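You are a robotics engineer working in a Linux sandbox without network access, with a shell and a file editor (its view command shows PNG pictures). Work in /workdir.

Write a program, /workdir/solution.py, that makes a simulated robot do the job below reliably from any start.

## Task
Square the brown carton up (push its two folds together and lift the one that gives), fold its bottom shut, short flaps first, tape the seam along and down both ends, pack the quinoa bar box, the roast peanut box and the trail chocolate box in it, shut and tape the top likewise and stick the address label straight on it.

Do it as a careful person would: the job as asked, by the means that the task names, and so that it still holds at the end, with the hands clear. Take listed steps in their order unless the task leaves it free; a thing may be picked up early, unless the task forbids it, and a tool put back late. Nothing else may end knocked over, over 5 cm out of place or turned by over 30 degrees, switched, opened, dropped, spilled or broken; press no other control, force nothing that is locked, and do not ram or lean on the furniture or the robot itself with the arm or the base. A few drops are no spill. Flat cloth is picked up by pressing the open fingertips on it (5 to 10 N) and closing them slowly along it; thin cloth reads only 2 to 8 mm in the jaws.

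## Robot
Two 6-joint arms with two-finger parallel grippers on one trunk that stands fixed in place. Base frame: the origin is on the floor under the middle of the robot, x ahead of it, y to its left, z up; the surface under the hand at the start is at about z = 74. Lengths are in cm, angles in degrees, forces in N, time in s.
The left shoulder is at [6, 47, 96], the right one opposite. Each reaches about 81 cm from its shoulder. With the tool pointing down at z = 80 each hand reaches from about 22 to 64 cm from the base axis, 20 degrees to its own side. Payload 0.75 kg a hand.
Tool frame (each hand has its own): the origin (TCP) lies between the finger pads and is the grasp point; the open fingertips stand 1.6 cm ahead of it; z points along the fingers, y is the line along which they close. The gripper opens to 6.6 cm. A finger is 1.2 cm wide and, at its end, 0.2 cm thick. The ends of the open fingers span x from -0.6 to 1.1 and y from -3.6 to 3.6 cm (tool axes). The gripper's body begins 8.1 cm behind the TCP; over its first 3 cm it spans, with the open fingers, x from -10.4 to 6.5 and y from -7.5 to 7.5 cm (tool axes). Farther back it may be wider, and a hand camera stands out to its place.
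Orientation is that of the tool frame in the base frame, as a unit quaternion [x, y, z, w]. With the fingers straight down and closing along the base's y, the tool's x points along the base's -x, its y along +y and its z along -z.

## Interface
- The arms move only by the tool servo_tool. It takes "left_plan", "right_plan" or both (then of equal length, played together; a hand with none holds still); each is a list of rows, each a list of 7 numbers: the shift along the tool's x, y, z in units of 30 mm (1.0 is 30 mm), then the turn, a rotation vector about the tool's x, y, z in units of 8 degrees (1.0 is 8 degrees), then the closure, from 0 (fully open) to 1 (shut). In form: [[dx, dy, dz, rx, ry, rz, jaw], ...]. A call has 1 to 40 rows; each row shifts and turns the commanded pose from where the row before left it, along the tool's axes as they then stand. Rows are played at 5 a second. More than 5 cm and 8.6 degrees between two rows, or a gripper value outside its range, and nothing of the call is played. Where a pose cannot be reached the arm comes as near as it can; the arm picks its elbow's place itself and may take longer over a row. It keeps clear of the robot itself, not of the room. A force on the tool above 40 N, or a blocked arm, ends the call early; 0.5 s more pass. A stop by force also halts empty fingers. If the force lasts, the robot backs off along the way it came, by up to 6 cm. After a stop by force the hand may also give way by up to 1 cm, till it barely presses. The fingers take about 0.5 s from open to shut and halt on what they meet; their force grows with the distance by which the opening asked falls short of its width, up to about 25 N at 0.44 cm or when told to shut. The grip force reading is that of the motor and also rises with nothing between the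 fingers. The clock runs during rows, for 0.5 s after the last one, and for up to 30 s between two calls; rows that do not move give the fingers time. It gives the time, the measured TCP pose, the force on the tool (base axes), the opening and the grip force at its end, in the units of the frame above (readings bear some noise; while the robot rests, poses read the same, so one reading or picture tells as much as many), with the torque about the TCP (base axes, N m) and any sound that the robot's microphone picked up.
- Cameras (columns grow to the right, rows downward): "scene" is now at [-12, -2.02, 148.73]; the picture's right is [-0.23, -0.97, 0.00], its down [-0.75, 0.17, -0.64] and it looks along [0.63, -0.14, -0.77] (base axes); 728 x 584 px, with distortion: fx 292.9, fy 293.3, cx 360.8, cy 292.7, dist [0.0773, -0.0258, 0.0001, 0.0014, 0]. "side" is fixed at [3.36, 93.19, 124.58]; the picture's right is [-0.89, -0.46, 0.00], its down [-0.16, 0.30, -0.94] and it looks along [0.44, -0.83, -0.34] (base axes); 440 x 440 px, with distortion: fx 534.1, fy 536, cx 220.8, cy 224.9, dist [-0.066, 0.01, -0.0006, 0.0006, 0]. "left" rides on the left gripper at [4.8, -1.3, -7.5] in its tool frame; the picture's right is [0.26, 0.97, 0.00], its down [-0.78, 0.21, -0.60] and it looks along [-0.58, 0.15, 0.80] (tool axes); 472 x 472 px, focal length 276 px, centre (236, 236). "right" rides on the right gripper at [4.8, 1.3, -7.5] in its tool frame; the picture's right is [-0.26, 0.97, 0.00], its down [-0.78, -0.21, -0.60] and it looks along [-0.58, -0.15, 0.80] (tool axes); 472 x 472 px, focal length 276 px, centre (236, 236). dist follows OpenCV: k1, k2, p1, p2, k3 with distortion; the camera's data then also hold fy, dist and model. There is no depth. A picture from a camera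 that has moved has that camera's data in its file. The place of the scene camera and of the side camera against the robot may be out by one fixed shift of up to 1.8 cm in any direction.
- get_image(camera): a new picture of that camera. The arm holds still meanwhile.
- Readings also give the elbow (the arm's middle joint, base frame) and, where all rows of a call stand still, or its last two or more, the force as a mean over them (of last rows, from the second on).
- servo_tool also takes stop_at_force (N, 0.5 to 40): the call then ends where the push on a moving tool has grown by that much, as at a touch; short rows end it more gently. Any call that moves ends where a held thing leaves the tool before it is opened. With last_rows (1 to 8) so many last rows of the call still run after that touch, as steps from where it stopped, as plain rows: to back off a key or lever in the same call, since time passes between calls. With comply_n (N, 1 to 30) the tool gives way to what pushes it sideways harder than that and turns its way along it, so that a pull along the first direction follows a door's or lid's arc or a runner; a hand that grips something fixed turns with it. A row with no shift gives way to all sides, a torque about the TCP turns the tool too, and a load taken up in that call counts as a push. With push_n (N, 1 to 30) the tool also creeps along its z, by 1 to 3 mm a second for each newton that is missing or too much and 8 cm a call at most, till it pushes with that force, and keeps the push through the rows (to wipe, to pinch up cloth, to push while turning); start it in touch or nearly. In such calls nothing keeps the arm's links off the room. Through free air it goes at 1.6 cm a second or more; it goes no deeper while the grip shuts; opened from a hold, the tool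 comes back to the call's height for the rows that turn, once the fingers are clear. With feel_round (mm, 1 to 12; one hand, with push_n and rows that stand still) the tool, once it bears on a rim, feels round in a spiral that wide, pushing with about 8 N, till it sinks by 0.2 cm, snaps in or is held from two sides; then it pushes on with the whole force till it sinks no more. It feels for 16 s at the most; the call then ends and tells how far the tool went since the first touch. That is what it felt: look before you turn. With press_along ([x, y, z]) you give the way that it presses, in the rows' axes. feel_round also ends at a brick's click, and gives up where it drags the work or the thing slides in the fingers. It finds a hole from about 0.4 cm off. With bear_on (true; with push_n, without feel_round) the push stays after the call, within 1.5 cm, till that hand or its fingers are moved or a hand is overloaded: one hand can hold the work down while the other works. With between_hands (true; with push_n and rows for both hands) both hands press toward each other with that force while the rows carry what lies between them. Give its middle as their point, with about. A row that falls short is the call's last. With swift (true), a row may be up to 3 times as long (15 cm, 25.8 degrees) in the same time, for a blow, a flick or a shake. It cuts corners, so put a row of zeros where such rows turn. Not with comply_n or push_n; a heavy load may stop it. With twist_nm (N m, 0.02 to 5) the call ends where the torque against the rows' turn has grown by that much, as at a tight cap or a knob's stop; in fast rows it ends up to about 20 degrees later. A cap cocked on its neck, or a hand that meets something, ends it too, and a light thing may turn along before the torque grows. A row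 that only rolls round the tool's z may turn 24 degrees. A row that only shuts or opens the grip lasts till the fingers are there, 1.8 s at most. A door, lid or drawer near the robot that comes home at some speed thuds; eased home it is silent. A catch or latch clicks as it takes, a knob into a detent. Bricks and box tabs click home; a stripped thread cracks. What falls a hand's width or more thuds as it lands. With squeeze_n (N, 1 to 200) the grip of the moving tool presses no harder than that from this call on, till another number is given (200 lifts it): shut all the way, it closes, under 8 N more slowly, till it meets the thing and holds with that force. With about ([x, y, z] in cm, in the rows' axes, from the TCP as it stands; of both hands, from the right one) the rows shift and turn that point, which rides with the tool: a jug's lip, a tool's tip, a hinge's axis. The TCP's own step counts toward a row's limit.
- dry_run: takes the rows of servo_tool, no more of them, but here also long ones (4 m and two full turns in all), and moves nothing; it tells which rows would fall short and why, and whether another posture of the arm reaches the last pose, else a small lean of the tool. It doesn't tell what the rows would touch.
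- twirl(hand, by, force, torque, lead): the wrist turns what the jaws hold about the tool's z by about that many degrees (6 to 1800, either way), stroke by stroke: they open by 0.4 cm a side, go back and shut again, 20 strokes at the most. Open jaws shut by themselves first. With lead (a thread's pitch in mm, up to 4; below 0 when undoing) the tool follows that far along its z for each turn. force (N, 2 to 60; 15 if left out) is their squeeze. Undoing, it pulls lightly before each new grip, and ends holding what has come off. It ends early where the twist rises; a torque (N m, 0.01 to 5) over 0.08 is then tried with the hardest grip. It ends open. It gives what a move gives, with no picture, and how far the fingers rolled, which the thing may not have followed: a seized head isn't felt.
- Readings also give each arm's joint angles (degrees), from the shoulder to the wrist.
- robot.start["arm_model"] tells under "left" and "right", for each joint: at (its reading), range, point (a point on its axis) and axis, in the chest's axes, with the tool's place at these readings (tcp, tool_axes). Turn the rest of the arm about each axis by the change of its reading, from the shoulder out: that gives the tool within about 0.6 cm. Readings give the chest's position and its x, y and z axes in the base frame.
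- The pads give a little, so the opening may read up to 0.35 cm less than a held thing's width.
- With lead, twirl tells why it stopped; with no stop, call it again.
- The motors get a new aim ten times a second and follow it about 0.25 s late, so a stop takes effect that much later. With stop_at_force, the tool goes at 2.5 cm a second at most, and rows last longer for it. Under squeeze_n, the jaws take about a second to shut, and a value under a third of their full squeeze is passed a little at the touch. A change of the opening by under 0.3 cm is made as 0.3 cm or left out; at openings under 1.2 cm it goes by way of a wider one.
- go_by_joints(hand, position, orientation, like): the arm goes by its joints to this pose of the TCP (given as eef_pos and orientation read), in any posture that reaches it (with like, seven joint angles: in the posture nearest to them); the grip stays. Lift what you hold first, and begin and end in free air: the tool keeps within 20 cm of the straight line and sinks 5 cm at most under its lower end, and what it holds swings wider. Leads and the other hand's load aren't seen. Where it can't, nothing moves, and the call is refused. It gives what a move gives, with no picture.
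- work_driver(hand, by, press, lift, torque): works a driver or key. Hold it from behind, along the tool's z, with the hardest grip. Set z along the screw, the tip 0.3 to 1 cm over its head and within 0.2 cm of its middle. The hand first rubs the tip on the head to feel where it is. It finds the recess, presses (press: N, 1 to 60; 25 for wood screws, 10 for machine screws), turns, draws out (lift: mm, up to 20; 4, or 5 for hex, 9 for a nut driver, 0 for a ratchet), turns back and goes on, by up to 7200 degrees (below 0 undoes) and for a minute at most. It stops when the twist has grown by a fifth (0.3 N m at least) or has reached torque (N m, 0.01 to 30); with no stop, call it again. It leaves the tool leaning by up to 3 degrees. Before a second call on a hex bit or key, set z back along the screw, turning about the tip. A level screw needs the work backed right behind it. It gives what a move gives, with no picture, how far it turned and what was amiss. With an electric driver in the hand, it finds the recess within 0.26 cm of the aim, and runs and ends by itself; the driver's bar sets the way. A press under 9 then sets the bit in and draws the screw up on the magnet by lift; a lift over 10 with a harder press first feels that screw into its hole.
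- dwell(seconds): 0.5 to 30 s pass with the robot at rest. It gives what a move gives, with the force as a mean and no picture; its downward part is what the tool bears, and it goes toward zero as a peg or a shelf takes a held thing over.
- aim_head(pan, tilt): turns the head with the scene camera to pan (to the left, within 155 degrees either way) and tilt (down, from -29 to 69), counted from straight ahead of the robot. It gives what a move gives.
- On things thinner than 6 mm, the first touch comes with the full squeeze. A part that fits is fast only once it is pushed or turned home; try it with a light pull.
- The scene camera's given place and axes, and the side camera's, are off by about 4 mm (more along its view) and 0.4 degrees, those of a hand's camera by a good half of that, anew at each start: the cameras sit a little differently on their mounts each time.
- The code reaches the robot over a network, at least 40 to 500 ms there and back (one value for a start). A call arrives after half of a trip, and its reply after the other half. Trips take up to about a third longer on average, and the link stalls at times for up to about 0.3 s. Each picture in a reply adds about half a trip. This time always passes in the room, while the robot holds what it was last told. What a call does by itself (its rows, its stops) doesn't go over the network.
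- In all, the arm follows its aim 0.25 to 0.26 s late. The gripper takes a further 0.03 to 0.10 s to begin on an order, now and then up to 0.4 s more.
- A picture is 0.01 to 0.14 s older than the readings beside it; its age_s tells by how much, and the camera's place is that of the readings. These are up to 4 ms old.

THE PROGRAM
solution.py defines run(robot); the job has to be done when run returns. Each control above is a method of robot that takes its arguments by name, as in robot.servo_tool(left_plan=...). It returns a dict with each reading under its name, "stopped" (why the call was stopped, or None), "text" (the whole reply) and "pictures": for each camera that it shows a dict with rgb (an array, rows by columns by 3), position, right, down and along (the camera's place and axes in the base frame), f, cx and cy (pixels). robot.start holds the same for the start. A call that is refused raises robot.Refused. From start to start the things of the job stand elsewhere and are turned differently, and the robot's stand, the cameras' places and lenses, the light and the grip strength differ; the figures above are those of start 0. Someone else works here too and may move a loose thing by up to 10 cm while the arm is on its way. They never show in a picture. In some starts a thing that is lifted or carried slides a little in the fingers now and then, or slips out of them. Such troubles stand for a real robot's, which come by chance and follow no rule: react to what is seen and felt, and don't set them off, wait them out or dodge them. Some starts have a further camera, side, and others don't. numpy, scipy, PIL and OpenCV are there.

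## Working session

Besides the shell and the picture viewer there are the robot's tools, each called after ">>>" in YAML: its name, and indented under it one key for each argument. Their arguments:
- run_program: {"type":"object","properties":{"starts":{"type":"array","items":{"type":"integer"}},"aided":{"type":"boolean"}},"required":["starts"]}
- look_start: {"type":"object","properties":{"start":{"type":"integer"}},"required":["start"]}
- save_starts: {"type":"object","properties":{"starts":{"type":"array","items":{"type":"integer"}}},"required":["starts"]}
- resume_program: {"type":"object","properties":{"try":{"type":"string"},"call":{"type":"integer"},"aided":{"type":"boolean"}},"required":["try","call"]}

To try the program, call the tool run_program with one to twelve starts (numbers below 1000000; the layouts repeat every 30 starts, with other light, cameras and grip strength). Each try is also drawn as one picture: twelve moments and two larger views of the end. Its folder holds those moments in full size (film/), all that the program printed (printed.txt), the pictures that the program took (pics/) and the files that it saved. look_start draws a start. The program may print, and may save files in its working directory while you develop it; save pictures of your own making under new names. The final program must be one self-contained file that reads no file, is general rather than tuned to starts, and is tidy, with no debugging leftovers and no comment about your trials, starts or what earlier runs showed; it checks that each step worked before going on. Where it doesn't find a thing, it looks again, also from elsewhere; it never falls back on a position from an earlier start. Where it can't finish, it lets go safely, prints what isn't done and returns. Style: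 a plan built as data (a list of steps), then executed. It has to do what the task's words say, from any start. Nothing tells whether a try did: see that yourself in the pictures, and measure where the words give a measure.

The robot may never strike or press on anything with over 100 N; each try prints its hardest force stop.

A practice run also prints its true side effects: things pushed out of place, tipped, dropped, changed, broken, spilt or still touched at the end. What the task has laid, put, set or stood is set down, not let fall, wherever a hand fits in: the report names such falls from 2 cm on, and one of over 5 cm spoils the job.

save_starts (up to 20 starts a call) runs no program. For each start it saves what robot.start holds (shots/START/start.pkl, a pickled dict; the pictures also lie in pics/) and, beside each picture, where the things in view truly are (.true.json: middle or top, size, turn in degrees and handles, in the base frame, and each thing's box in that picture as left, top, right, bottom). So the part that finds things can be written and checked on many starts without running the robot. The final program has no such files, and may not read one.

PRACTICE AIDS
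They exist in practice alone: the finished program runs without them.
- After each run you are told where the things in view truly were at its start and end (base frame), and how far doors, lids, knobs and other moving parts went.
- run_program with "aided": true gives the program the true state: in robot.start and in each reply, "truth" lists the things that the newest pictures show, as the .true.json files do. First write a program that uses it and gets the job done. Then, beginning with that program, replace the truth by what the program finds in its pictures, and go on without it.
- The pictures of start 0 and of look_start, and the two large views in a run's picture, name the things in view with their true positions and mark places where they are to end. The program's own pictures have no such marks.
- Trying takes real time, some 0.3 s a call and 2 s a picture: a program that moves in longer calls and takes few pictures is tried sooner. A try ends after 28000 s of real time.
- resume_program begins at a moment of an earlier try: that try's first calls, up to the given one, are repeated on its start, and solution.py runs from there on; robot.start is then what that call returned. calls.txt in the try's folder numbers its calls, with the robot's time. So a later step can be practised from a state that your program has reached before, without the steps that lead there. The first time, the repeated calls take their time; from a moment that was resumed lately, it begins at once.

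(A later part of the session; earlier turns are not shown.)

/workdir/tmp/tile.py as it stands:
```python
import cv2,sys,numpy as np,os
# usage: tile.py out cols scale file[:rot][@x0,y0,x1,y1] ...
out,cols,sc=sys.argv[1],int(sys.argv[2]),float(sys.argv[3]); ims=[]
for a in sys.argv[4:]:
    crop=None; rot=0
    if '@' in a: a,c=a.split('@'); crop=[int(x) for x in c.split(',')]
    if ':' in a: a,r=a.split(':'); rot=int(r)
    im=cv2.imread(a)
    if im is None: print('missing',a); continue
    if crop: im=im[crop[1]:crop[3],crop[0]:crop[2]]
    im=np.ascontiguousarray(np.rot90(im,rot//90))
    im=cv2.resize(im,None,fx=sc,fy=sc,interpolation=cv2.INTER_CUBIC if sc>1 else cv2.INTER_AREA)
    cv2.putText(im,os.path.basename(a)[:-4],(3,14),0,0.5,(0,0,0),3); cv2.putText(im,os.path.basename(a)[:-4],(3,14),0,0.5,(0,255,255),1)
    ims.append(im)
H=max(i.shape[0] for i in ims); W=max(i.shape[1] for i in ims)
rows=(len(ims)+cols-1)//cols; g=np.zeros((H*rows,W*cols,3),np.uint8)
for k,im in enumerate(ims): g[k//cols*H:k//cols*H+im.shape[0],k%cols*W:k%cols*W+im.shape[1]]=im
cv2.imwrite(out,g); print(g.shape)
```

```bash
cd /workdir && tail -n 80 runs/073_start3/notes.txt; ls runs/073_start3 | tail -n 60; cat tmp/lag.py
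```

```text
#259 carton [ 42.3 -12.5  86.5] yaw -42 wall 87 q 0.60 [ 50.  55.  92. -32.] T [36.7, -17.8, 86.6] -42.0 90
#260 carton [ 42.3 -12.5  86.5] yaw -42 wall 87 q 0.60 [ 50.  56.  92. -32.] T [36.7, -17.8, 86.6] -42.0 90
#262 TROUBLE the move was stopped: stopped in row 14 (left hand): the force on the tool passed its limit at 41 N (the readings are from after the stop); the commanded pose is now the measured one [('carry_out', 'action(job, *arguments)'), ('tape', 'body.go(left, straddle(rim, yaw, 3.5, 4), straddle(rim, yaw,'), ('go', 'self.move({arm: path}, **options)')] L lag[0. 0. 0.] F[-2.  3.  5.] R lag[ 0.   0.1 -0. ] F[1. 0. 0.]
#269 carton [ 42.  -12.4  86.5] yaw -42 wall 87 q 0.58 [ 52.  56.  93. -32.] T [36.2, -17.6, 86.6] -42.0 90
#270 carton [ 42.  -12.4  86.5] yaw -42 wall 87 q 0.58 [ 52.  56.  93. -32.] T [36.2, -17.6, 86.6] -42.0 90
#273 carton [ 41.9 -12.5  86.5] yaw -42 wall 86 q 0.46 [90. 90. 90. 90.] T [36.1, -17.7, 86.6] -42.0 90 lb=90 fb=90 bb=90 lw=87 rb=90
#283    (-13.8, 3.0, -25.0, -90.0)  roller [-15.1  -0.2   3.9] true [-14.8  -0.3   4. ] [-9. -1. -7.] 2.19 
#284    gauge [0.2 0.4 0.2] q 10
#284 carton [ 41.9 -12.6  86.5] yaw -42 wall 86 q 0.46 [90. 90. 90. 90.] T [36.2, -17.7, 86.6] -42.0 90 lb=90 fb=90 bb=90 lw=87 rb=90
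#286    (-13.3, -4.2, -25.0, -90.0)  roller [-14.7  -0.3  -4. ] true [-14.3  -0.6  -3.6] [10.  0. -3.] 2.19 
#288    (-11.3, -4.2, -25.0, -90.0, 0.0)  roller [-12.7  -0.3  -3.9] true [-12.1  -0.4  -3.4] [ 8.  2. -4.] 2.19 
#290    (-11.3, -4.2, -25.0, -90.0, 7.0)  roller [-12.3  -0.3  -4. ] true [-12.1  -0.4  -4. ] [10. -2. -3.] 2.23 rip
#292    (-11.3, -0.5, -25.0, -90.0, 0.0)  roller [-12.9  -0.3  -0.1] true [-12.3  -0.5   0.1] [ 1.  0. -7.] 2.19 rip
#294    (-11.8, 1.8, -12.5, -90.0)  roller [-13.1  -0.4   2.1] true [-12.6  -0.5   2.2] [ 8.  2. -3.] 2.19 
#297    (-10.2, 0.8, 0.0, 0.0, 0.0)  roller [-10.1  -0.1   2.5] true [-9.6 -0.3  2.5] [ 6.  2. -2.] 2.19 
#298    gauge [ 0.1 -0.3  0. ] q 10
#298 carton [ 41.9 -12.6  86.5] yaw -42 wall 86 q 0.43 [90. 90. 90. 90.] T [36.2, -17.7, 86.6] -42.0 90 lb=90 fb=90 bb=90 lw=87 rb=90
#301    (-10.2, 0.8, 0.0, 0.0, 0.0)  roller [-10.2   0.1   2.2] true [-9.8 -0.3  2.5] [ 2.  1. -4.] 2.19 
#303    (-10.2, 0.0, 0.0, 0.0, 12.0)  roller [-10.4   0.1   0.9] true [-9.9  0.   1.2] [1. 0. 8.] 2.19 rip
#305    (-10.2, 0.0, 0.0, 0.0, 12.0)  roller [-10.4   0.1   0.9] true [-9.9  0.   1.2] [ 2. -0.  8.] 2.19 
#307    (-7.6, 0.0, 2.7, 0.0, 12.0)  roller [-8.   0.1  1. ] true [-7.4 -0.1  1.2] [5. 2. 5.] 2.19 rip
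#309    (-5.2, 0.0, 5.5, 0.0, 12.0)  roller [-5.3  0.1  1. ] true [-4.6 -0.   1.2] [5. 1. 5.] 2.19 rip
#311    (-2.8, 0.0, 8.3, 0.0, 12.0)  roller [-2.6 -0.   1. ] true [-2.1 -0.1  1.2] [4. 2. 3.] 2.19 rip, rip
#313    gauge [ 0.2 -0.1  0. ] q 9
#313 carton [ 42.1 -12.5  86.5] yaw -43 wall 87 q 0.51 [90. 90. 90. 90.] T [36.2, -17.7, 86.6] -42.0 90 bb=90 lb=90 fb=90 rb=90 lw=87
#315    (-0.3, 0.0, 12.6, 0.0, 12.0)  roller [-0.2  0.3  0.8] true [0.4 0.2 1.2] [ 1.  0. -0.] 2.19 rip
#317    (2.3, 0.0, 17.1, 0.0, 12.0)  roller [ 2.1 -0.2  0.8] true [ 2.5 -0.2  1.2] [-2. -3. -1.] 2.19 rip
#319    (4.9, 0.0, 22.9, 0.0, 12.0)  roller [ 5.  -0.1  0.9] true [ 5.6 -0.1  1.2] [-1. -4. -0.] 2.19 rip, rip
#321    (7.5, 0.0, 31.2, 0.0, 12.0)  roller [7.7 0.  0.9] true [8.1 0.1 1.2] [-0. -5. -0.] 2.19 rip
#323    (10.1, 0.0, 39.3, 0.0, 12.0)  roller [10.2 -0.1  0.9] true [10.9 -0.1  1.2] [ 0. -6.  0.] 2.19 rip, rip
#325    (12.5, 0.0, 50.0)  roller [13.1 -0.6  1.7] true [13.7 -0.4  1.9] [-0. -6. -6.] 2.19 
#328    (12.2, 0.0, 56.0, 90.0)  roller [13.6 -0.2 -0.3] true [14.3 -0.1 -0.1] [-0.  6. -4.] 2.19 
#330    (11.8, -1.9, 62.0, 90.0)  roller [13.1 -0.2 -1.3] true [13.9 -0.2 -1. ] [ 1. -2. -3.] 2.19 
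#332    (11.3, -1.9, 62.0, 90.0, 0.0)  roller [12.7 -0.5 -0.6] true [13.4 -0.3 -0.5] [ 1. -6. -4.] 2.19 
#334    (11.3, -1.9, 62.0, 90.0, 7.0)  roller [11.9 -0.5 -0.8] true [13.2 -0.3 -1.2] [-3. -3. -4.] 2.23 rip
#336    (11.3, -5.7, 62.0, 90.0, 0.0)  roller [12.9 -0.4 -5.5] true [14.4 -0.1 -6. ] [ 0. -2. -4.] 2.25 rip, rip
#338    (11.8, -4.0, 36.0, 90.0)  roller [13.3 -0.2 -3.5] true [14.8  0.1 -3.6] [-0. -6. -4.] 2.25 
#340    (11.8, -4.0, 36.0, 90.0)  roller [13.4 -0.2 -3.5] true [15.2 -0.1 -3.6] [-0. -5. -4.] 2.26 snap
#342    (0.0, 8.0, 10.0)  roller [ 0.1 -0.1  9.8] true [ 1.9 -0.3 10.3] [-1. -1. -7.] 2.26 
#352 carton [ 42.1 -12.4  86.5] yaw -42 wall 87 q 0.51 [90. 90. 90. 90.] T [36.3, -17.5, 86.6] -42.0 90
#353 taped [1 1 1 1 1 1 1 1 1 1 1 1 1]
#355 taped [1 1]
#356 -- 11 turn the carton over
#357 carton [ 42.1 -12.4  86.5] yaw -42 wall 87 q 0.51 [90. 90. 90. 90.] T [36.3, -17.5, 86.6] -42.0 90
#364 carton [39.1 -8.2 85.4] yaw 88 wall 90 q 0.40 [] T [38.7, -15.2, 85.3] 88.0 87
#373 carton [40.5  0.9 79.3] yaw 177 wall 89 q 0.48 [92.  2. -3.  5.] T [40.1, -6.7, 79.2] 177.0 90
#373 -- 12 spread the top flaps
#374 carton [40.5  0.8 79.3] yaw 177 wall 88 q 0.48 [92.  2. -3.  5.] T [40.1, -6.7, 79.2] 177.0 90
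#379   hold L lag[0.4 0.3 0.2] F[ 4. -6. -2.] R lag[ 0.5 -0.5 -0.1] F[-1.  2.  4.] T [39.7, -6.5, 79.2] 177.0 90 ft=-69 bt=-15 rw=87 fb=90 rb=90 bb=90 lw=87
#385 carton [40.4  1.  79.3] yaw 176 wall 87 q 0.52 [-38.  -0.  -4.   4.] T [39.8, -6.5, 79.2] 176.0 90
#385 -- 13 pack the quinoa bar box
#386 carton [40.4  1.  79.3] yaw 176 wall 87 q 0.53 [-39.   0.  -4.   4.] T [39.8, -6.5, 79.2] 176.0 90
#399 -- 14 pack the roast peanut box
#400 carton [40.3  1.  79.3] yaw 176 wall 87 q 0.53 [-39.   0.  -4.   6.] T [39.6, -6.5, 79.2] 176.0 90
#413 -- 15 pack the trail chocolate box
#414 carton [40.3  1.  79.3] yaw 176 wall 87 q 0.54 [-39.   0.  -3.   4.] T [39.6, -6.5, 79.2] 176.0 90
#427 -- 16 raise the top flaps
#428 carton [40.3  1.  79.3] yaw 176 wall 87 q 0.50 [-39.   0.  -4.   4.] T [39.6, -6.5, 79.2] 176.0 90
#433   hold L lag[0.2 0.2 0.1] F[-0. -1.  3.] R lag[-0.   0.1 -0.1] F[-5. -9. -1.] T [39.5, -6.4, 79.3] 176.0 90 bt=-8 ft=21 rw=87 rb=90 bb=90 lw=87 fb=90
#439 carton [40.   1.1 79.3] yaw 176 wall 88 q 0.46 [90.  0. -3.  4.] T [39.5, -6.4, 79.2] 176.0 90
#439 TROUBLE a flap has sprung back [('steps', 't = carry_out(job, actions)'), ('carry_out', 'action(job, *arguments)'), ('bend', 'self.check_flaps(False, (left[2], right[2]), 20)')] L lag[ 0.2  0.1 -0.1] F[ 3. -1.  0.] R lag[0.3 0.1 0.1] F[-1.  2. -2.]
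#446 carton [40.   1.1 79.3] yaw 176 wall 88 q 0.47 [90.  0. -3.  4.] T [39.5, -6.4, 79.2] 176.0 90
#451   hold L lag[ 0.  -0.   0.3] F[-2.  2.  3.] R lag[ 0.1 -0.  -0.3] F[ -5. -10.   1.] T [39.7, -6.0, 79.3] 177.0 90 bt=-7 ft=34 rw=87 bb=90 rb=90 lw=87 fb=90
#457 carton [40.7  3.5 79.3] yaw 170 wall 87 q 0.41 [10. -0.  0.  3.] T [39.4, -3.8, 79.2] 171.0 90
#457 -- 17 fold the top's short flaps
#458 carton [40.7  3.5 79.3] yaw 171 wall 87 q 0.41 [10. -0.  0.  3.] T [39.4, -3.8, 79.2] 171.0 90
#466 carton [42.8 -7.3 79.3] yaw 94 wall 85 q 0.41 [  4. -21.  12.  -0.] T [34.5, -8.3, 79.2] 95.0 90
#467 carton [42.8 -7.3 79.3] yaw 94 wall 85 q 0.41 [  4. -21.  12.  -0.] T [34.5, -8.3, 79.2] 95.0 90
#474 TROUBLE the move was stopped: stopped in row 2 (right hand): the arm was blocked (hand on something outside); the commanded pose is now the measured one [('fold_upright', 'self.break_crease(paths, folding, last, backing, lambda shar'), ('break_crease', 'self.body.insist(paths({folding: [(angle,)], backing: [stanc'), ('insist', 'self.move({arm: [pose] for arm, pose in zip(paths, stage)}, ')] L lag[0. 0. 0.] F[-0.  2.  0.] R lag[0. 0. 0.] F[2. 0. 1.]
#481 carton [43.3 -6.9 79.3] yaw 92 wall 92 q 0.45 [  6. -16.   0.  11.] T [34.9, -6.6, 79.2] 93.0 90
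#482 carton [43.4 -6.9 79.3] yaw 92 wall 92 q 0.46 [  5. -14.  -2.  10.] T [34.9, -6.6, 79.2] 93.0 90
#489 TROUBLE the move was stopped: stopped in row 2 (right hand): the arm was blocked (hand on something outside); the commanded pose is now the measured one [('fold_upright', 'self.break_crease(paths, folding, last, backing, lambda shar'), ('break_crease', 'self.body.insist(paths({folding: [(angle,)], backing: [stanc'), ('insist', 'self.move({arm: [pose] for arm, pose in zip(paths, stage)}, ')] L lag[0. 0. 0.] F[-2.  2. -0.] R lag[0. 0. 0.] F[-1. -2.  0.]
#496 carton [44.  -6.6 79.3] yaw 89 wall 92 q 0.43 [  4. -10.   0.  18.] T [35.5, -5.8, 79.2] 90.0 90
#504 carton [42.7 -6.7 79.3] yaw 94 wall 86 q 0.43 [  4. -24. -16.   0.] T [34.4, -7.6, 79.2] 95.0 90
#505 carton [42.7 -6.7 79.3] yaw 94 wall 86 q 0.45 [  4. -23.   1.  -0.] T [34.4, -7.6, 79.2] 95.0 90
#512 TROUBLE the move was stopped: stopped in row 2 (right hand): the arm was blocked (hand on something outside); the commanded pose is now the measured one [('fold_upright', 'self.break_crease(paths, folding, last, backing, lambda shar'), ('break_crease', 'self.body.insist(paths({folding: [(angle,)], backing: [stanc'), ('insist', 'self.move({arm: [pose] for arm, pose in zip(paths, stage)}, ')] L lag[0. 0. 0.] F[-1.  1.  0.] R lag[0. 0. 0.] F[0. 0. 1.]
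#519 carton [43.3 -5.4 79.3] yaw 92 wall 85 q 0.45 [  6. -14.   8.   2.] T [35.0, -6.1, 79.2] 93.0 90
#527 carton [42.7 -7.6 79.3] yaw 93 wall 85 q 0.43 [  4. -22.   0.   2.] T [34.6, -8.5, 79.2] 95.0 90
#528 carton [42.8 -7.6 79.3] yaw 95 wall 85 q 0.42 [  4. -20.  12.   3.] T [34.6, -8.5, 79.2] 95.0 90
#535 TROUBLE the move was stopped: stopped in row 2 (right hand): the arm was blocked (hand on something outside); the commanded pose is now the measured one [('fold_upright', 'self.break_crease(paths, folding, last, backing, lambda shar'), ('break_crease', 'self.body.insist(paths({folding: [(angle,)], backing: [stanc'), ('insist', 'self.move({arm: [pose] for arm, pose in zip(paths, stage)}, ')] L lag[0. 0. 0.] F[-1.  1.  0.] R lag[0. 0. 0.] F[ 1. -0.  0.]
325sroll.png
328sroll.png
330sroll.png
332sroll.png
334sroll.png
336sroll.png
338sroll.png
340sroll.png
342sroll.png
352s.png
353s.png
355r.png
357s.png
364s.png
373s.png
374s.png
379shold.png
385s.png
386s.png
387s.png
389l.png
398l.png
400s.png
401s.png
403l.png
412l.png
414s.png
415s.png
417l.png
426l.png
428s.png
433shold.png
439s.png
440strouble.png
446s.png
451shold.png
457s.png
458s.png
466s.png
467s.png
475strouble.png
481s.png
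482s.png
490strouble.png
496s.png
504s.png
505s.png
513strouble.png
519s.png
527s.png
528s.png
536strouble.png
calls.txt
film
film.png
log.pkl
notes.txt
pics
printed.txt
solution.py
# lag.py run from to side
import pickle,numpy as np,sys
np.set_printoptions(precision=1,suppress=True,linewidth=200)
G={}; exec(open('src/10_geo.py').read(),G)
D=pickle.load(open(f'runs/{sys.argv[1]}/log.pkl','rb')); L=D['log']; Z={a['side']:a['zero'] for a in D['snaps']['end']['arms']}
for e in L:
    if int(sys.argv[2])<=e['n']<=int(sys.argv[3]):
        r=e['r']; o=[]
        for h in sys.argv[4:]:
            q=np.delete(r[h+'_joint angles'],2)+Z[h]; p,A=G['forward'](h,q); g=e['goal'][h]; tip=p+1.6*A[:,2]
            o+=[h[0].upper(),tip,'lag',g[0]+1.6*g[1][:,2]-tip,'push',g[3],'F',np.array(r[h+'_force']).round(),q.round()]
        print(e['n'],r['time_s'],*o,r['stopped'] or '',r.get('heard') or '')
```

```bash
cd /workdir && python3 tmp/lag.py 073_start3 467 476 right; python3 tmp/lag.py 073_start3 467 476 left; python3 tmp/tile.py tmp/a.png 2 3 runs/073_start3/467s.png@230,130,520,400 runs/073_start3/475strouble.png@230,130,520,400
```

```text
468 1194.5 R [ 43.9 -21.7  90.4] lag [-0.1 -0.1 -0.1] push [0. 0. 0.] F [ 0. -0.  1.] [   7.   30.  110.   82.   77. -139.]  
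469 1197.0 R [ 43.8 -18.9  90.5] lag [-0.2  0.1 -0.1] push [0. 0. 0.] F [-3. -2.  2.] [  11.   31.  109.   85.   74. -137.]  
470 1198.0 R [ 43.9 -18.1  90.2] lag [-0.4  0.5  0.2] push [-0.3  3.6 -1.7] F [ 1. -5. -3.] [  12.   29.  108.   83.   71. -135.]  
471 1199.0 R [ 44.3 -18.1  89.8] lag [-0.8  1.6  0.3] push [-0.2  3.4 -2.3] F [  1. -11.  -3.] [  13.   28.  108.   81.   67. -133.]  
472 1200.0 R [ 44.4 -17.5  89.3] lag [-1.   2.   0.4] push [-0.2  3.2 -2.8] F [  2. -18.  -3.] [  15.   27.  107.   78.   63. -130.]  
473 1200.9 R [ 44.9 -17.5  88.5] lag [-1.6  2.6  0.6] push [-0.2  2.9 -3.3] F [  2. -23.  -2.] [  15.   27.  106.   76.   60. -128.]  
474 1202.1 R [ 45.5 -17.5  88.1] lag [-2.2  3.1  0.2] push [-0.2  2.6 -3.8] F [2. 0. 1.] [  16.   27.  105.   73.   58. -127.] stopped in row 2 (right hand): the arm was blocked (hand on something outside); the commanded pose is now the measured one 
476 1203.0 R [ 45.4 -17.5  88.2] lag [ 0. -0. -0.] push [0. 0. 0.] F [ 2. -0.  0.] [  16.   27.  105.   73.   58. -127.]  
468 1194.5 L [41.9  7.3 90.1] lag [-0.1 -0.1  0.2] push [0. 0. 0.] F [ 0. -1.  1.] [  29.   30.  110.  106.   58. -140.]  
469 1197.0 L [42.2  4.2 87.5] lag [-0.2  0.  -0.1] push [0. 0. 0.] F [-3.  2.  1.] [  32.   37.  106.  112.   57. -144.]  
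470 1198.0 L [42.3  4.2 87.5] lag [-0.3  0.  -0.1] push [ 0.3 -3.6  0. ] F [-2.  6.  2.] [  32.   37.  106.  112.   56. -143.]  
471 1199.0 L [42.3  4.2 87.5] lag [-0.3  0.  -0.1] push [ 0.2 -3.4  0. ] F [-3.  8.  3.] [  32.   37.  106.  112.   56. -143.]  
472 1200.0 L [43.1  5.  87.4] lag [-1.1 -0.7 -0.1] push [ 0.2 -3.2  0. ] F [-2. 13.  5.] [  31.   37.  106.  111.   56. -143.]  
473 1200.9 L [43.   5.  87.4] lag [-1.  -0.8 -0. ] push [ 0.2 -2.8  0. ] F [-0. 16.  5.] [  31.   37.  106.  111.   57. -143.]  
474 1202.1 L [43.   5.1 87.4] lag [-1.  -0.8 -0.1] push [ 0.2 -2.4  0. ] F [-0.  2.  0.] [  31.   36.  106.  112.   56. -143.] stopped in row 2 (right hand): the arm was blocked (hand on something outside); the commanded pose is now the measured one 
476 1203.0 L [43.1  5.1 87.4] lag [-0.1 -0.1  0. ] push [0. 0. 0.] F [-0.  1.  0.] [  31.   36.  106.  112.   56. -143.]  
(810, 1740, 3)
```

View /workdir/tmp/a.png

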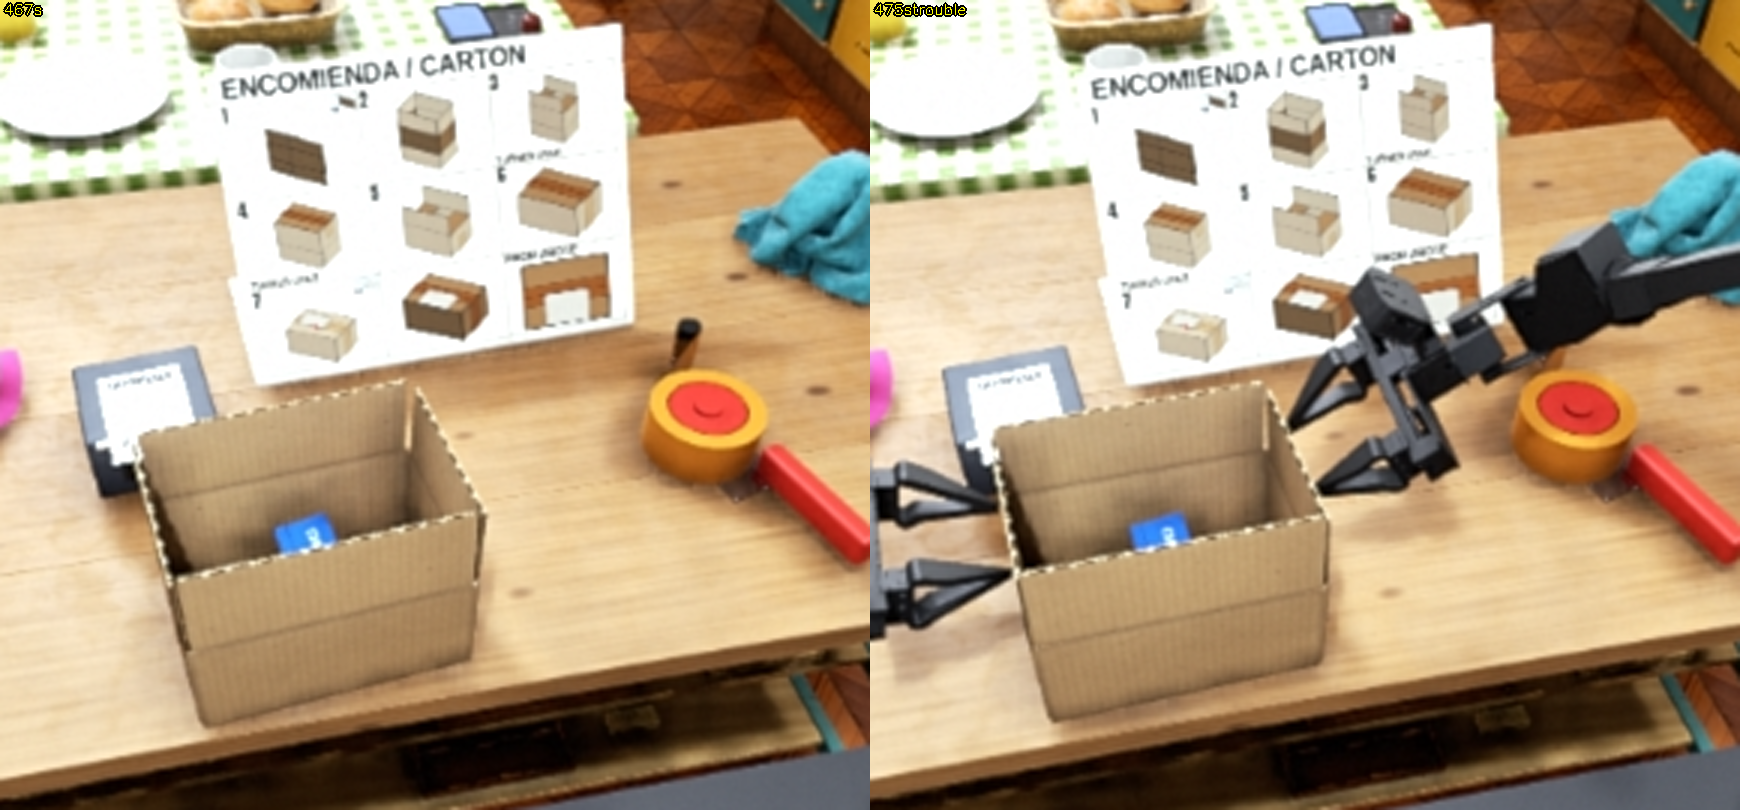

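```bash
cd /workdir && cat src/40_see.py src/30_cal.py
```

```text
# ---------------------------------------------------------------- fitting models to pictures

def sample(image, pixels):
    if not pixels.size:
        return np.zeros(pixels.shape[:-1] + image.shape[2:])
    flat = pixels.reshape(-1, pixels.shape[-2], 2).astype(np.float32)
    return cv2.remap(image, flat, None, cv2.INTER_LINEAR).reshape(pixels.shape[:-1] + image.shape[2:])


def blur(image, sigma):
    return cv2.GaussianBlur(image.astype(np.float32), (0, 0), sigma)


def ramp(value, width):
    return np.clip(value / width + 0.5, 0, 1)


def climb(score, x, steps, halvings=3):
    """The nearest summit of a score, sought one coordinate at a time."""
    best = score(x)
    for scale in 0.5 ** np.arange(halvings + 1):
        for _ in range(8):
            before = best
            for step in np.diag(steps)[np.flatnonzero(steps)] * scale:
                for trial in (x + step, x - step):
                    if (value := score(trial)) > best:
                        best, x = value, trial
                        break
            if best == before:
                break
    return best, x


def edge_field(rgb):
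    """Each pixel's edge, as two harmonics of its direction; dense texture counts for little."""
    light = np.log(blur(rgb, 0.6) + 12)
    light = np.dstack([light.mean(2), 2 * (light[..., 0] - light[..., 1]), light[..., 1] - light[..., 2]])
    slope = cv2.Scharr(light, -1, 1, 0) + 1j * cv2.Scharr(light, -1, 0, 1)
    tensor = ((slope / 32) ** 2).sum(2) + 1e-12
    strength, direction = np.sqrt(abs(tensor)), tensor / abs(tensor)
    strength = strength / (blur(strength, 1.5) + 0.02)
    return np.dstack([part(strength * direction ** k) for k in (1, 2) for part in (np.real, np.imag)])


def visible_edges(view, panels):
    """Points on the edges of parallelograms that the view can see, and the harmonics of each point's edge.

    A panel that is seen edge-on counts for less, since its edges fall together.
    """
    sides = np.roll(panels, -1, 1) - panels
    shares = (np.arange(8) + 0.5)[:, None] / 8
    points = (panels[:, :, None] + sides[:, :, None] * shares).reshape(-1, 3)
    steps = np.repeat(sides.reshape(-1, 3), len(shares), 0) / len(shares)
    to_local = np.linalg.inv(np.stack([sides[:, 0], sides[:, 1], unit(np.cross(sides[:, 0], sides[:, 1]))], 1))
    ends, eye = (points - panels[:, :1]) @ to_local, (view.origin - panels[:, :1]) @ to_local
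    hits = ends + (eye - ends) * (ends[..., 2:] / (ends[..., 2:] - eye[..., 2:]))
    hidden = ((ends[..., 2] * np.sign(eye[..., 2]) < -0.45) & (abs(hits[..., :2] - 0.5) < 0.5).all(2)).any(0)
    seen = ~hidden & view.holds(points)
    facing = abs(eye[:, 0, 2]) / np.linalg.norm(view.origin - panels[:, 0], axis=1)
    points, steps = points[seen], (steps * np.repeat(np.interp(facing, [0, 0.2], [0.3, 1]), 4 * len(shares))[:, None])[seen]
    across = (view.project(points + steps / 2) - view.project(points - steps / 2)) @ [1j, -1]
    direction = (across / abs(across)) ** 2
    return points, np.stack([part(abs(across) * direction ** k) / 2 for k in (1, 2) for part in (np.real, np.imag)], 1)


def edge_score(view, field, panels, doubt):
    points, harmonics = visible_edges(view, panels)
    return (sample(field, view.project(points)) * harmonics).sum() - doubt * 2 * np.hypot(*harmonics.T[:2]).sum()


def fit_carton(view, guesses, radius, turns):
    """The carton that best explains the view's edges, sought round some guesses; and the share of its edges seen."""
    field = edge_field(view.rgb)
    coarse, fine = 2.5 * (blur(field, 2) - blur(field, 7)), 1.4 * (blur(field, 0.8) - blur(field, 5))
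    shifts = np.array([(x, y, 0) for x, y in product(np.arange(-radius, radius + 1), repeat=2) if np.hypot(x, y) <= radius])
    leads = []
    for guess, angle in product(guesses, turns):
        guess = guess._replace(axes=turn(Z, angle) @ guess.axes).resting(guess.middle)
        points, harmonics = visible_edges(view, guess.panels())
        scores = (sample(coarse, view.project(points + shifts[:, None])) * harmonics).sum((1, 2))
        leads.append((scores.max() - 0.3 * np.hypot(*harmonics.T[:2]).sum(), guess.resting(guess.middle + shifts[scores.argmax()])))

    def refine(lead):
        def carton(x):
            return Carton(None, turn(Z, x[2]) @ lead.axes, x[3], x[4:]).resting(x)

        def score(x, scale=fine):
            surprise = abs(x[3] - lead.wall) * (not lead.lying) + np.minimum(abs(x[4:] - lead.flaps), 60).sum() / 8
            return edge_score(view, scale, carton(x).panels(), 0.2) - surprise - 1e3 * (x[3] < 1)

        loose = lead.upper & (lead.flaps < 90)
        steps = np.r_[0.4, 0.4, 2, 2, 0 * loose]
        x = climb(partial(score, scale=coarse), np.r_[lead.middle[:2], 0, lead.wall, lead.flaps], steps, 0)[1]
        for _ in range(2):
            x = climb(score, x, steps / 2, 1)[1]
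            x = max((x + angle * np.r_[lead.axes[:2, 0] * pivot * sin(1), 0, 1, np.zeros(8)]
                     for pivot in (-WIDE / 2, WIDE / 2) for angle in range(-14, 15)), key=score)
            for k in 4 + np.flatnonzero(loose):
                x = max((np.r_[x[:k], angle, x[k + 1:]] for angle in (x[k], *range(-72, 91, 3))), key=score)
        best, x = climb(score, x, np.r_[steps[:4] / 2, 2 * loose], 2)
        return best, carton(x)

    best, found = max((refine(lead) for _, lead in sorted(leads, key=lambda lead: -lead[0])[:3]), key=lambda fit: fit[0])
    return found, 0.2 / (1 - best / edge_score(view, fine, found.panels(), 0))


def colours(rgb):
    """Hue, saturation and brightness."""
    return cv2.split(cv2.cvtColor(blur(rgb, 0.5) / 255, cv2.COLOR_RGB2HSV))


def tinted(rgb, tint):
    """How surely each pixel has a tint, given as hue, spread of the hue and least saturation."""
    hue, saturation, brightness = colours(rgb)
    return ramp(tint[1] - abs(wrap(hue - tint[0])), 5) * ramp(saturation - tint[2], 0.1) * ramp(saturation * brightness - 0.11, 0.04)


def patches(view, mask, height, count=4):
    """Where the largest patches of a mask lie, if they are at a given height."""
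    _, _, stats, centres = cv2.connectedComponentsWithStats(mask.astype(np.uint8))
    largest = [k for k in 1 + np.argsort(-stats[1:, 4])[:count] if stats[k, 4] > 25]
    return [view.on_plane(centres[k], height)[0] for k in largest]


def within(view, block):
    """Mask of the pixels that look into a block."""
    mask = np.zeros(view.rgb.shape[:2], np.uint8)
    return cv2.fillConvexPoly(mask, cv2.convexHull(view.project(block.corners()).astype(np.int32)), 1) > 0


def cover(view, sums, points):
    """The integral of an image over the outline of a convex body, in square cm; sums is the image summed along its rows."""
    a = cv2.convexHull(view.project(points).astype(np.float32))[:, 0]
    b, top, height = np.roll(a, -1, 0), a[:, 1].min(), np.ptp(a[:, 1])
    rows = top + height * (np.arange(40) + 0.5) / 40
    shares = (rows[:, None] - a[:, 1]) / (b[:, 1] - a[:, 1] + 1e-9)
    columns, crossed = (a[:, 0] + shares * (b - a)[:, 0] - 0.5).clip(0, sums.shape[1] - 1), abs(shares - 0.5) <= 0.5
    left, right = np.where(crossed, columns, np.inf).min(1), np.where(crossed, columns, 0).max(1)
    pixel = (points.mean(0) - view.origin) @ view.axes[:, 2] / view.matrix[0, 0]
    return (sample(sums, np.c_[right, rows]) - sample(sums, np.c_[left, rows])).mean() * height * pixel ** 2


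def best_fit(score, guesses, step=0.8):
    """The best block that can be had by sliding and turning one of the guesses, with its score."""
    def refine(guess):
        def moved(x):
            return guess._replace(middle=guess.middle + guess.axes @ at_height(x, 0), yaw=guess.yaw + x[2])

        best, x = climb(lambda x: score(moved(x)), np.zeros(3), step * vec(1, 1, 8), 4)
        return best, moved(x)

    return max(map(refine, sorted(guesses, key=score)[-8:]), key=lambda fit: fit[0], default=(0.0, None))


def find_corner(view):
    """The table's near left corner, where its pale top ends."""
    xs, ys = np.arange(20, 62, 0.25), np.arange(-10, 50, 0.25)
    pale = sample(blur(view.rgb[..., 2], 0.8), view.project(np.stack(np.meshgrid(xs, ys, TABLE, indexing="ij"), -1)[:, :, 0]))
    front = np.median(np.gradient(pale, axis=0)[:90, :110], 1).argmax()
    return vec(xs[front], ys[100 + np.median(np.gradient(pale, axis=1)[front + 4:, 100:], 0).argmin()], TABLE)


def edge_length(view, spot):
    """Gives a function that tells how many cm of some panels' edges are seen, for things about as far away as a spot."""
    pixel, field = np.linalg.norm(spot - view.origin) / view.matrix[0, 0], edge_field(view.rgb)
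    sigma = max(0.2 / pixel, 1)
    field = blur(field, sigma) - blur(field, 6 * sigma)
    return lambda panels: pixel * edge_score(view, field, panels, 0.1 / sigma)


def fit_box(view, name, region):
    """A small box, found by its colour within a region of the picture; None if it is not there."""
    size, tint = BOXES[name]
    colour, (_, saturation, brightness) = tinted(view.rgb, tint) * region, colours(view.rgb)
    glare = ramp(0.2 - saturation, 0.08) * ramp(brightness - 0.6, 0.1) * region
    spots = patches(view, colour > 0.5, TABLE + 2)
    if not spots:
        return None
    sums, edges = np.cumsum(np.maximum(2 * colour, 1.3 * glare) - 1, 1), edge_length(view, spots[0])
    guesses = [Block(at_height(spot + ahead * unit(spot - view.origin), TABLE + size[way][2] / 2), yaw, size[way])
               for spot, ahead, way, yaw in product(spots, (0, 3), ([0, 1, 2], [0, 2, 1], [1, 2, 0]), range(0, 180, 20))]
    best, box = best_fit(lambda box: cover(view, sums, box.corners()) + 2 * edges(box.panels()) - 5 * (box.size[2] > size[2]), guesses)
    return box if best > 25 and cover(view, np.cumsum(colour, 1), box.corners()) > 4 else None


def fit_label(view, region):
    """The white label on its dark feeder, or None."""
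    _, saturation, brightness = colours(view.rgb)
    white, dark = ramp(0.2 - saturation, 0.06) * ramp(brightness - 0.65, 0.1), ramp(0.55 - brightness, 0.1)
    spots = patches(view, (blur(white, 2) > 0.5) & region, TABLE + FEEDER[2], 6)
    if not spots:
        return None
    whites, darks, edges = np.cumsum(white - 0.5, 1), np.cumsum(dark, 1), edge_length(view, spots[0])

    def score(label):
        corners = label.corners()
        border = cover(view, darks, feeder_of(label).corners()) - cover(view, darks, corners)
        return cover(view, whites, corners) + border / 8 + 2 * edges(corners[None, 4:])

    best, label = best_fit(score, [Block(spot - back * heading(yaw), yaw, LABEL) for spot, back, yaw in product(spots, (0, 2), range(-60, 61, 10))])
    return label if best > 42 else None


def fit_gun(view, region):
    """The tape gun lying on the table with its red hub up, or None."""
    red = tinted(view.rgb, RED) * region
    sums = np.cumsum(red - 0.5, 1)
    guesses = [Block(at_height(spot - turn(Z, yaw) @ HUB.mean(0), TABLE + GUN[2] / 2), yaw, GUN)
               for spot in patches(view, red > 0.5, TABLE + GUN[2]) for yaw in range(-180, 180, 8)]
    best, gun = best_fit(lambda gun: sum(cover(view, sums, gun.middle + part @ gun.axes.T) for part in (HUB, HANDLE)), guesses, 0.4)
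    return gun if best > 24 else None


def fit_held_gun(view, middle, axes):
    """Where the gun truly is in the hand, near where it is thought to be: its middle, its axes and how well it was seen."""
    _, saturation, brightness = colours(view.rgb)
    known = np.maximum(ramp(brightness - 0.55, 0.1), ramp(saturation - 0.4, 0.1) * ramp(brightness - 0.15, 0.05)).astype(np.float32)
    red = tinted(view.rgb, RED)

    def contrast(image, sigma):
        return np.cumsum(known * (image - blur(image * known, sigma) / (blur(known, sigma) + 1e-3)), 1)

    def placed(x):
        turned = axes @ turn(np.r_[0, x[3:]])
        return middle + axes @ (GUN_GRIP + x[:3]) - turned @ GUN_GRIP, turned

    def score(x):
        place, turned = placed(x)
        return sum(cover(view, sums, place + part @ turned.T) for part, sums in parts) - ((x / vec(1.5, 0.6, 0.6, 12, 4)) ** 2).sum()

    x = np.zeros(5)
    for sigma, step in ((9, 1.0), (3, 0.25)):
        vivid, reds = contrast(2 * saturation.clip(0.3), sigma), contrast(red, sigma)
        parts = (ROLL, vivid), (BAND, 2 * vivid), (HUB, reds)
        x = max((x + vec(0, 0, 0, pivot * step, 0) for pivot in range(-9, 19, 3)), key=score)
        best, x = climb(score, x, step * vec(0.6, 0.6, 0.6, 2, 2), 3)
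    return *placed(x), best


def taped(view, spots, across):
    """Whether tape lies at each of some spots on the seam's line: it differs in colour from the card on both sides."""
    saturation = colours(view.rgb)[1]
    card_left, left, right, card_right = sample(saturation, view.project(spots + vec(-4, -1.3, 1.3, 4)[:, None, None] * across))
    return abs(left + right - card_left - card_right) > 0.18


def printed_on(view, patch):
    """Whether a flat patch shows black print."""
    grid = np.array([(x, y, 0) for x, y in product(np.linspace(-0.35, 0.35, 24), repeat=2)])
    red = sample(blur(view.rgb[..., 0], 0.5), view.project(patch.middle + grid * patch.size @ patch.axes.T))
    return np.percentile(red, 8) < 0.87 * np.percentile(red, 85)

# ---------------------------------------------------------------- cameras

class View:
    """A picture with its camera's pose."""

    def __init__(self, picture, arm=None):
        self.rgb, self.arm, self.q = picture["rgb"], arm, None if arm is None else arm.q
        self.matrix = np.array([[picture["f"], 0, picture["cx"] - 0.5],
                                [0, picture.get("fy", picture["f"]), picture["cy"] - 0.5], [0, 0, 1]])
        self.dist = np.array(picture.get("dist", [0] * 5), float)
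        axes = np.column_stack([picture[k] for k in ("right", "down", "along")])
        self.given = np.array(picture["position"], float), Rotation.from_matrix(axes).as_matrix()
        self.origin, self.axes = self.given

    def correct(self, mount, zero=None):
        """Set the true pose from the errors of the camera's mount and of the joints that carry it."""
        origin, axes = self.given
        origin, axes = origin + axes @ mount[:3], axes @ turn(mount[3:])
        if self.arm is not None:
            (p0, axes0), (p1, axes1) = forward(self.arm.side, self.q), forward(self.arm.side, self.q + zero)
            origin, axes = p1 + axes1 @ axes0.T @ (origin - p0), axes1 @ axes0.T @ axes
        self.origin, self.axes = origin, axes
        return self

    def project(self, points):
        local = (np.asarray(points, float) - self.origin) @ self.axes
        x, y = np.moveaxis(local[..., :2] / np.maximum(local[..., 2:], 0.3), -1, 0).clip(-2.0, 2.0)
        k1, k2, p1, p2, _ = self.dist
        r = np.minimum(x * x + y * y, 2.6)
        gain = 1 + k1 * r + k2 * r * r
        bent = np.stack([x * gain + 2 * p1 * x * y + p2 * (r + 2 * x * x),
                         y * gain + 2 * p2 * x * y + p1 * (r + 2 * y * y)], -1)
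        return bent * np.diag(self.matrix)[:2] + self.matrix[:2, 2]

    def holds(self, points):
        pixels = self.project(points)
        return (pixels > 2).all(-1) & (pixels < np.subtract(self.rgb.shape[1::-1], 3)).all(-1)

    def sights(self, pixels):
        """Unit rays through pixels, in the camera's axes."""
        flat = cv2.undistortPoints(np.asarray(pixels, float).reshape(-1, 1, 2), self.matrix, self.dist)[:, 0]
        return unit(np.c_[flat, np.ones(len(flat))])

    def on_plane(self, pixels, z):
        rays = self.sights(pixels) @ self.axes.T
        return self.origin + rays * (z - self.origin[2]) / rays[:, 2:]


def match_views(views):
    """Pairs of rays from two views that see the same spot: view numbers and rays in camera axes."""
    sift, matcher, found, pairs = cv2.SIFT_create(2000, contrastThreshold=0.015), cv2.BFMatcher(), [], []
    for view in views:
        spots, looks = sift.detectAndCompute(cv2.cvtColor(view.rgb, cv2.COLOR_RGB2GRAY), None)
        found.append((view.sights([np.subtract(spot.pt, 0.25) for spot in spots]), looks))
    for i, j in zip(*np.triu_indices(len(views), 1)):
        best = matcher.knnMatch(found[i][1], found[j][1], k=2)
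        good = np.array([(m.queryIdx, m.trainIdx) for m, n in best if m.distance < 0.75 * n.distance], int)
        if len(good) < 12:
            continue
        a, b = found[i][0][good[:, 0]], found[j][0][good[:, 1]]
        plane = unit(np.cross(views[j].origin - views[i].origin, a @ views[i].axes.T))
        keep = (abs((plane * (b @ views[j].axes.T)).sum(1)) < 0.16) & (np.linalg.norm(a - b, axis=1) > 0.02)
        a, b = a[keep], b[keep]
        if len(a) < 12:
            continue
        keep = cv2.findEssentialMat(a[:, :2] / a[:, 2:], b[:, :2] / b[:, 2:], np.eye(3), cv2.RANSAC, 0.999, 0.004)[1]
        if keep is not None and keep.sum() >= 10:
            keep = np.flatnonzero(keep)
            keep = keep[::len(keep) // 100 + 1]
            pairs.append(np.c_[np.tile([i, j], (len(keep), 1)), a[keep], b[keep]])
    if not pairs:
        raise Trouble("the cameras see nothing in common")
    pairs = np.vstack(pairs)
    return pairs[:, 0].astype(int), pairs[:, 1].astype(int), pairs[:, 2:5], pairs[:, 5:]


def solve_errors(views):
    """Joint zeros and camera mounts that make all views agree: rows for left, right and the scene camera."""
    first, second, a, b = match_views(views)
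    joints, mount = [0.6, 0.6, 0.6, 2.0, 2.0, 2.0], [0.2, 0.2, 0.35, 0.2, 0.2, 0.2]
    spread = np.array([mount + joints, mount + joints, [1.2, 1.2, 1.2, 0.4, 0.4, 0.4] + [1e-6] * 6])

    def misses(x):
        errors = x.reshape(3, 12) * spread
        for view in views:
            row = errors[2 if view.arm is None else int(view.arm.side == "right")]
            view.correct(row[:6], row[6:])
        origins, axes = np.array([v.origin for v in views]), np.array([v.axes for v in views])
        base = unit(origins[second] - origins[first])
        u, v = np.einsum("kij,kj->ki", axes[first], a), np.einsum("kij,kj->ki", axes[second], b)
        nu, nv = np.cross(base, u), np.cross(base, v)
        return 280 * (nu * v).sum(1) / np.sqrt((nu * nu).sum(1) + (nv * nv).sum(1) + 1e-4)

    x = np.zeros(36)
    for scale in (20, 6, 2, 0.8, 0.5):
        weight = 0.6 / (1 + (misses(x) / scale) ** 2)
        x = least_squares(lambda y: np.r_[misses(y) * weight, y], x, max_nfev=4).x
    return x.reshape(3, 12) * spread, int((abs(misses(x)) < 0.7).sum()), len(a)
```

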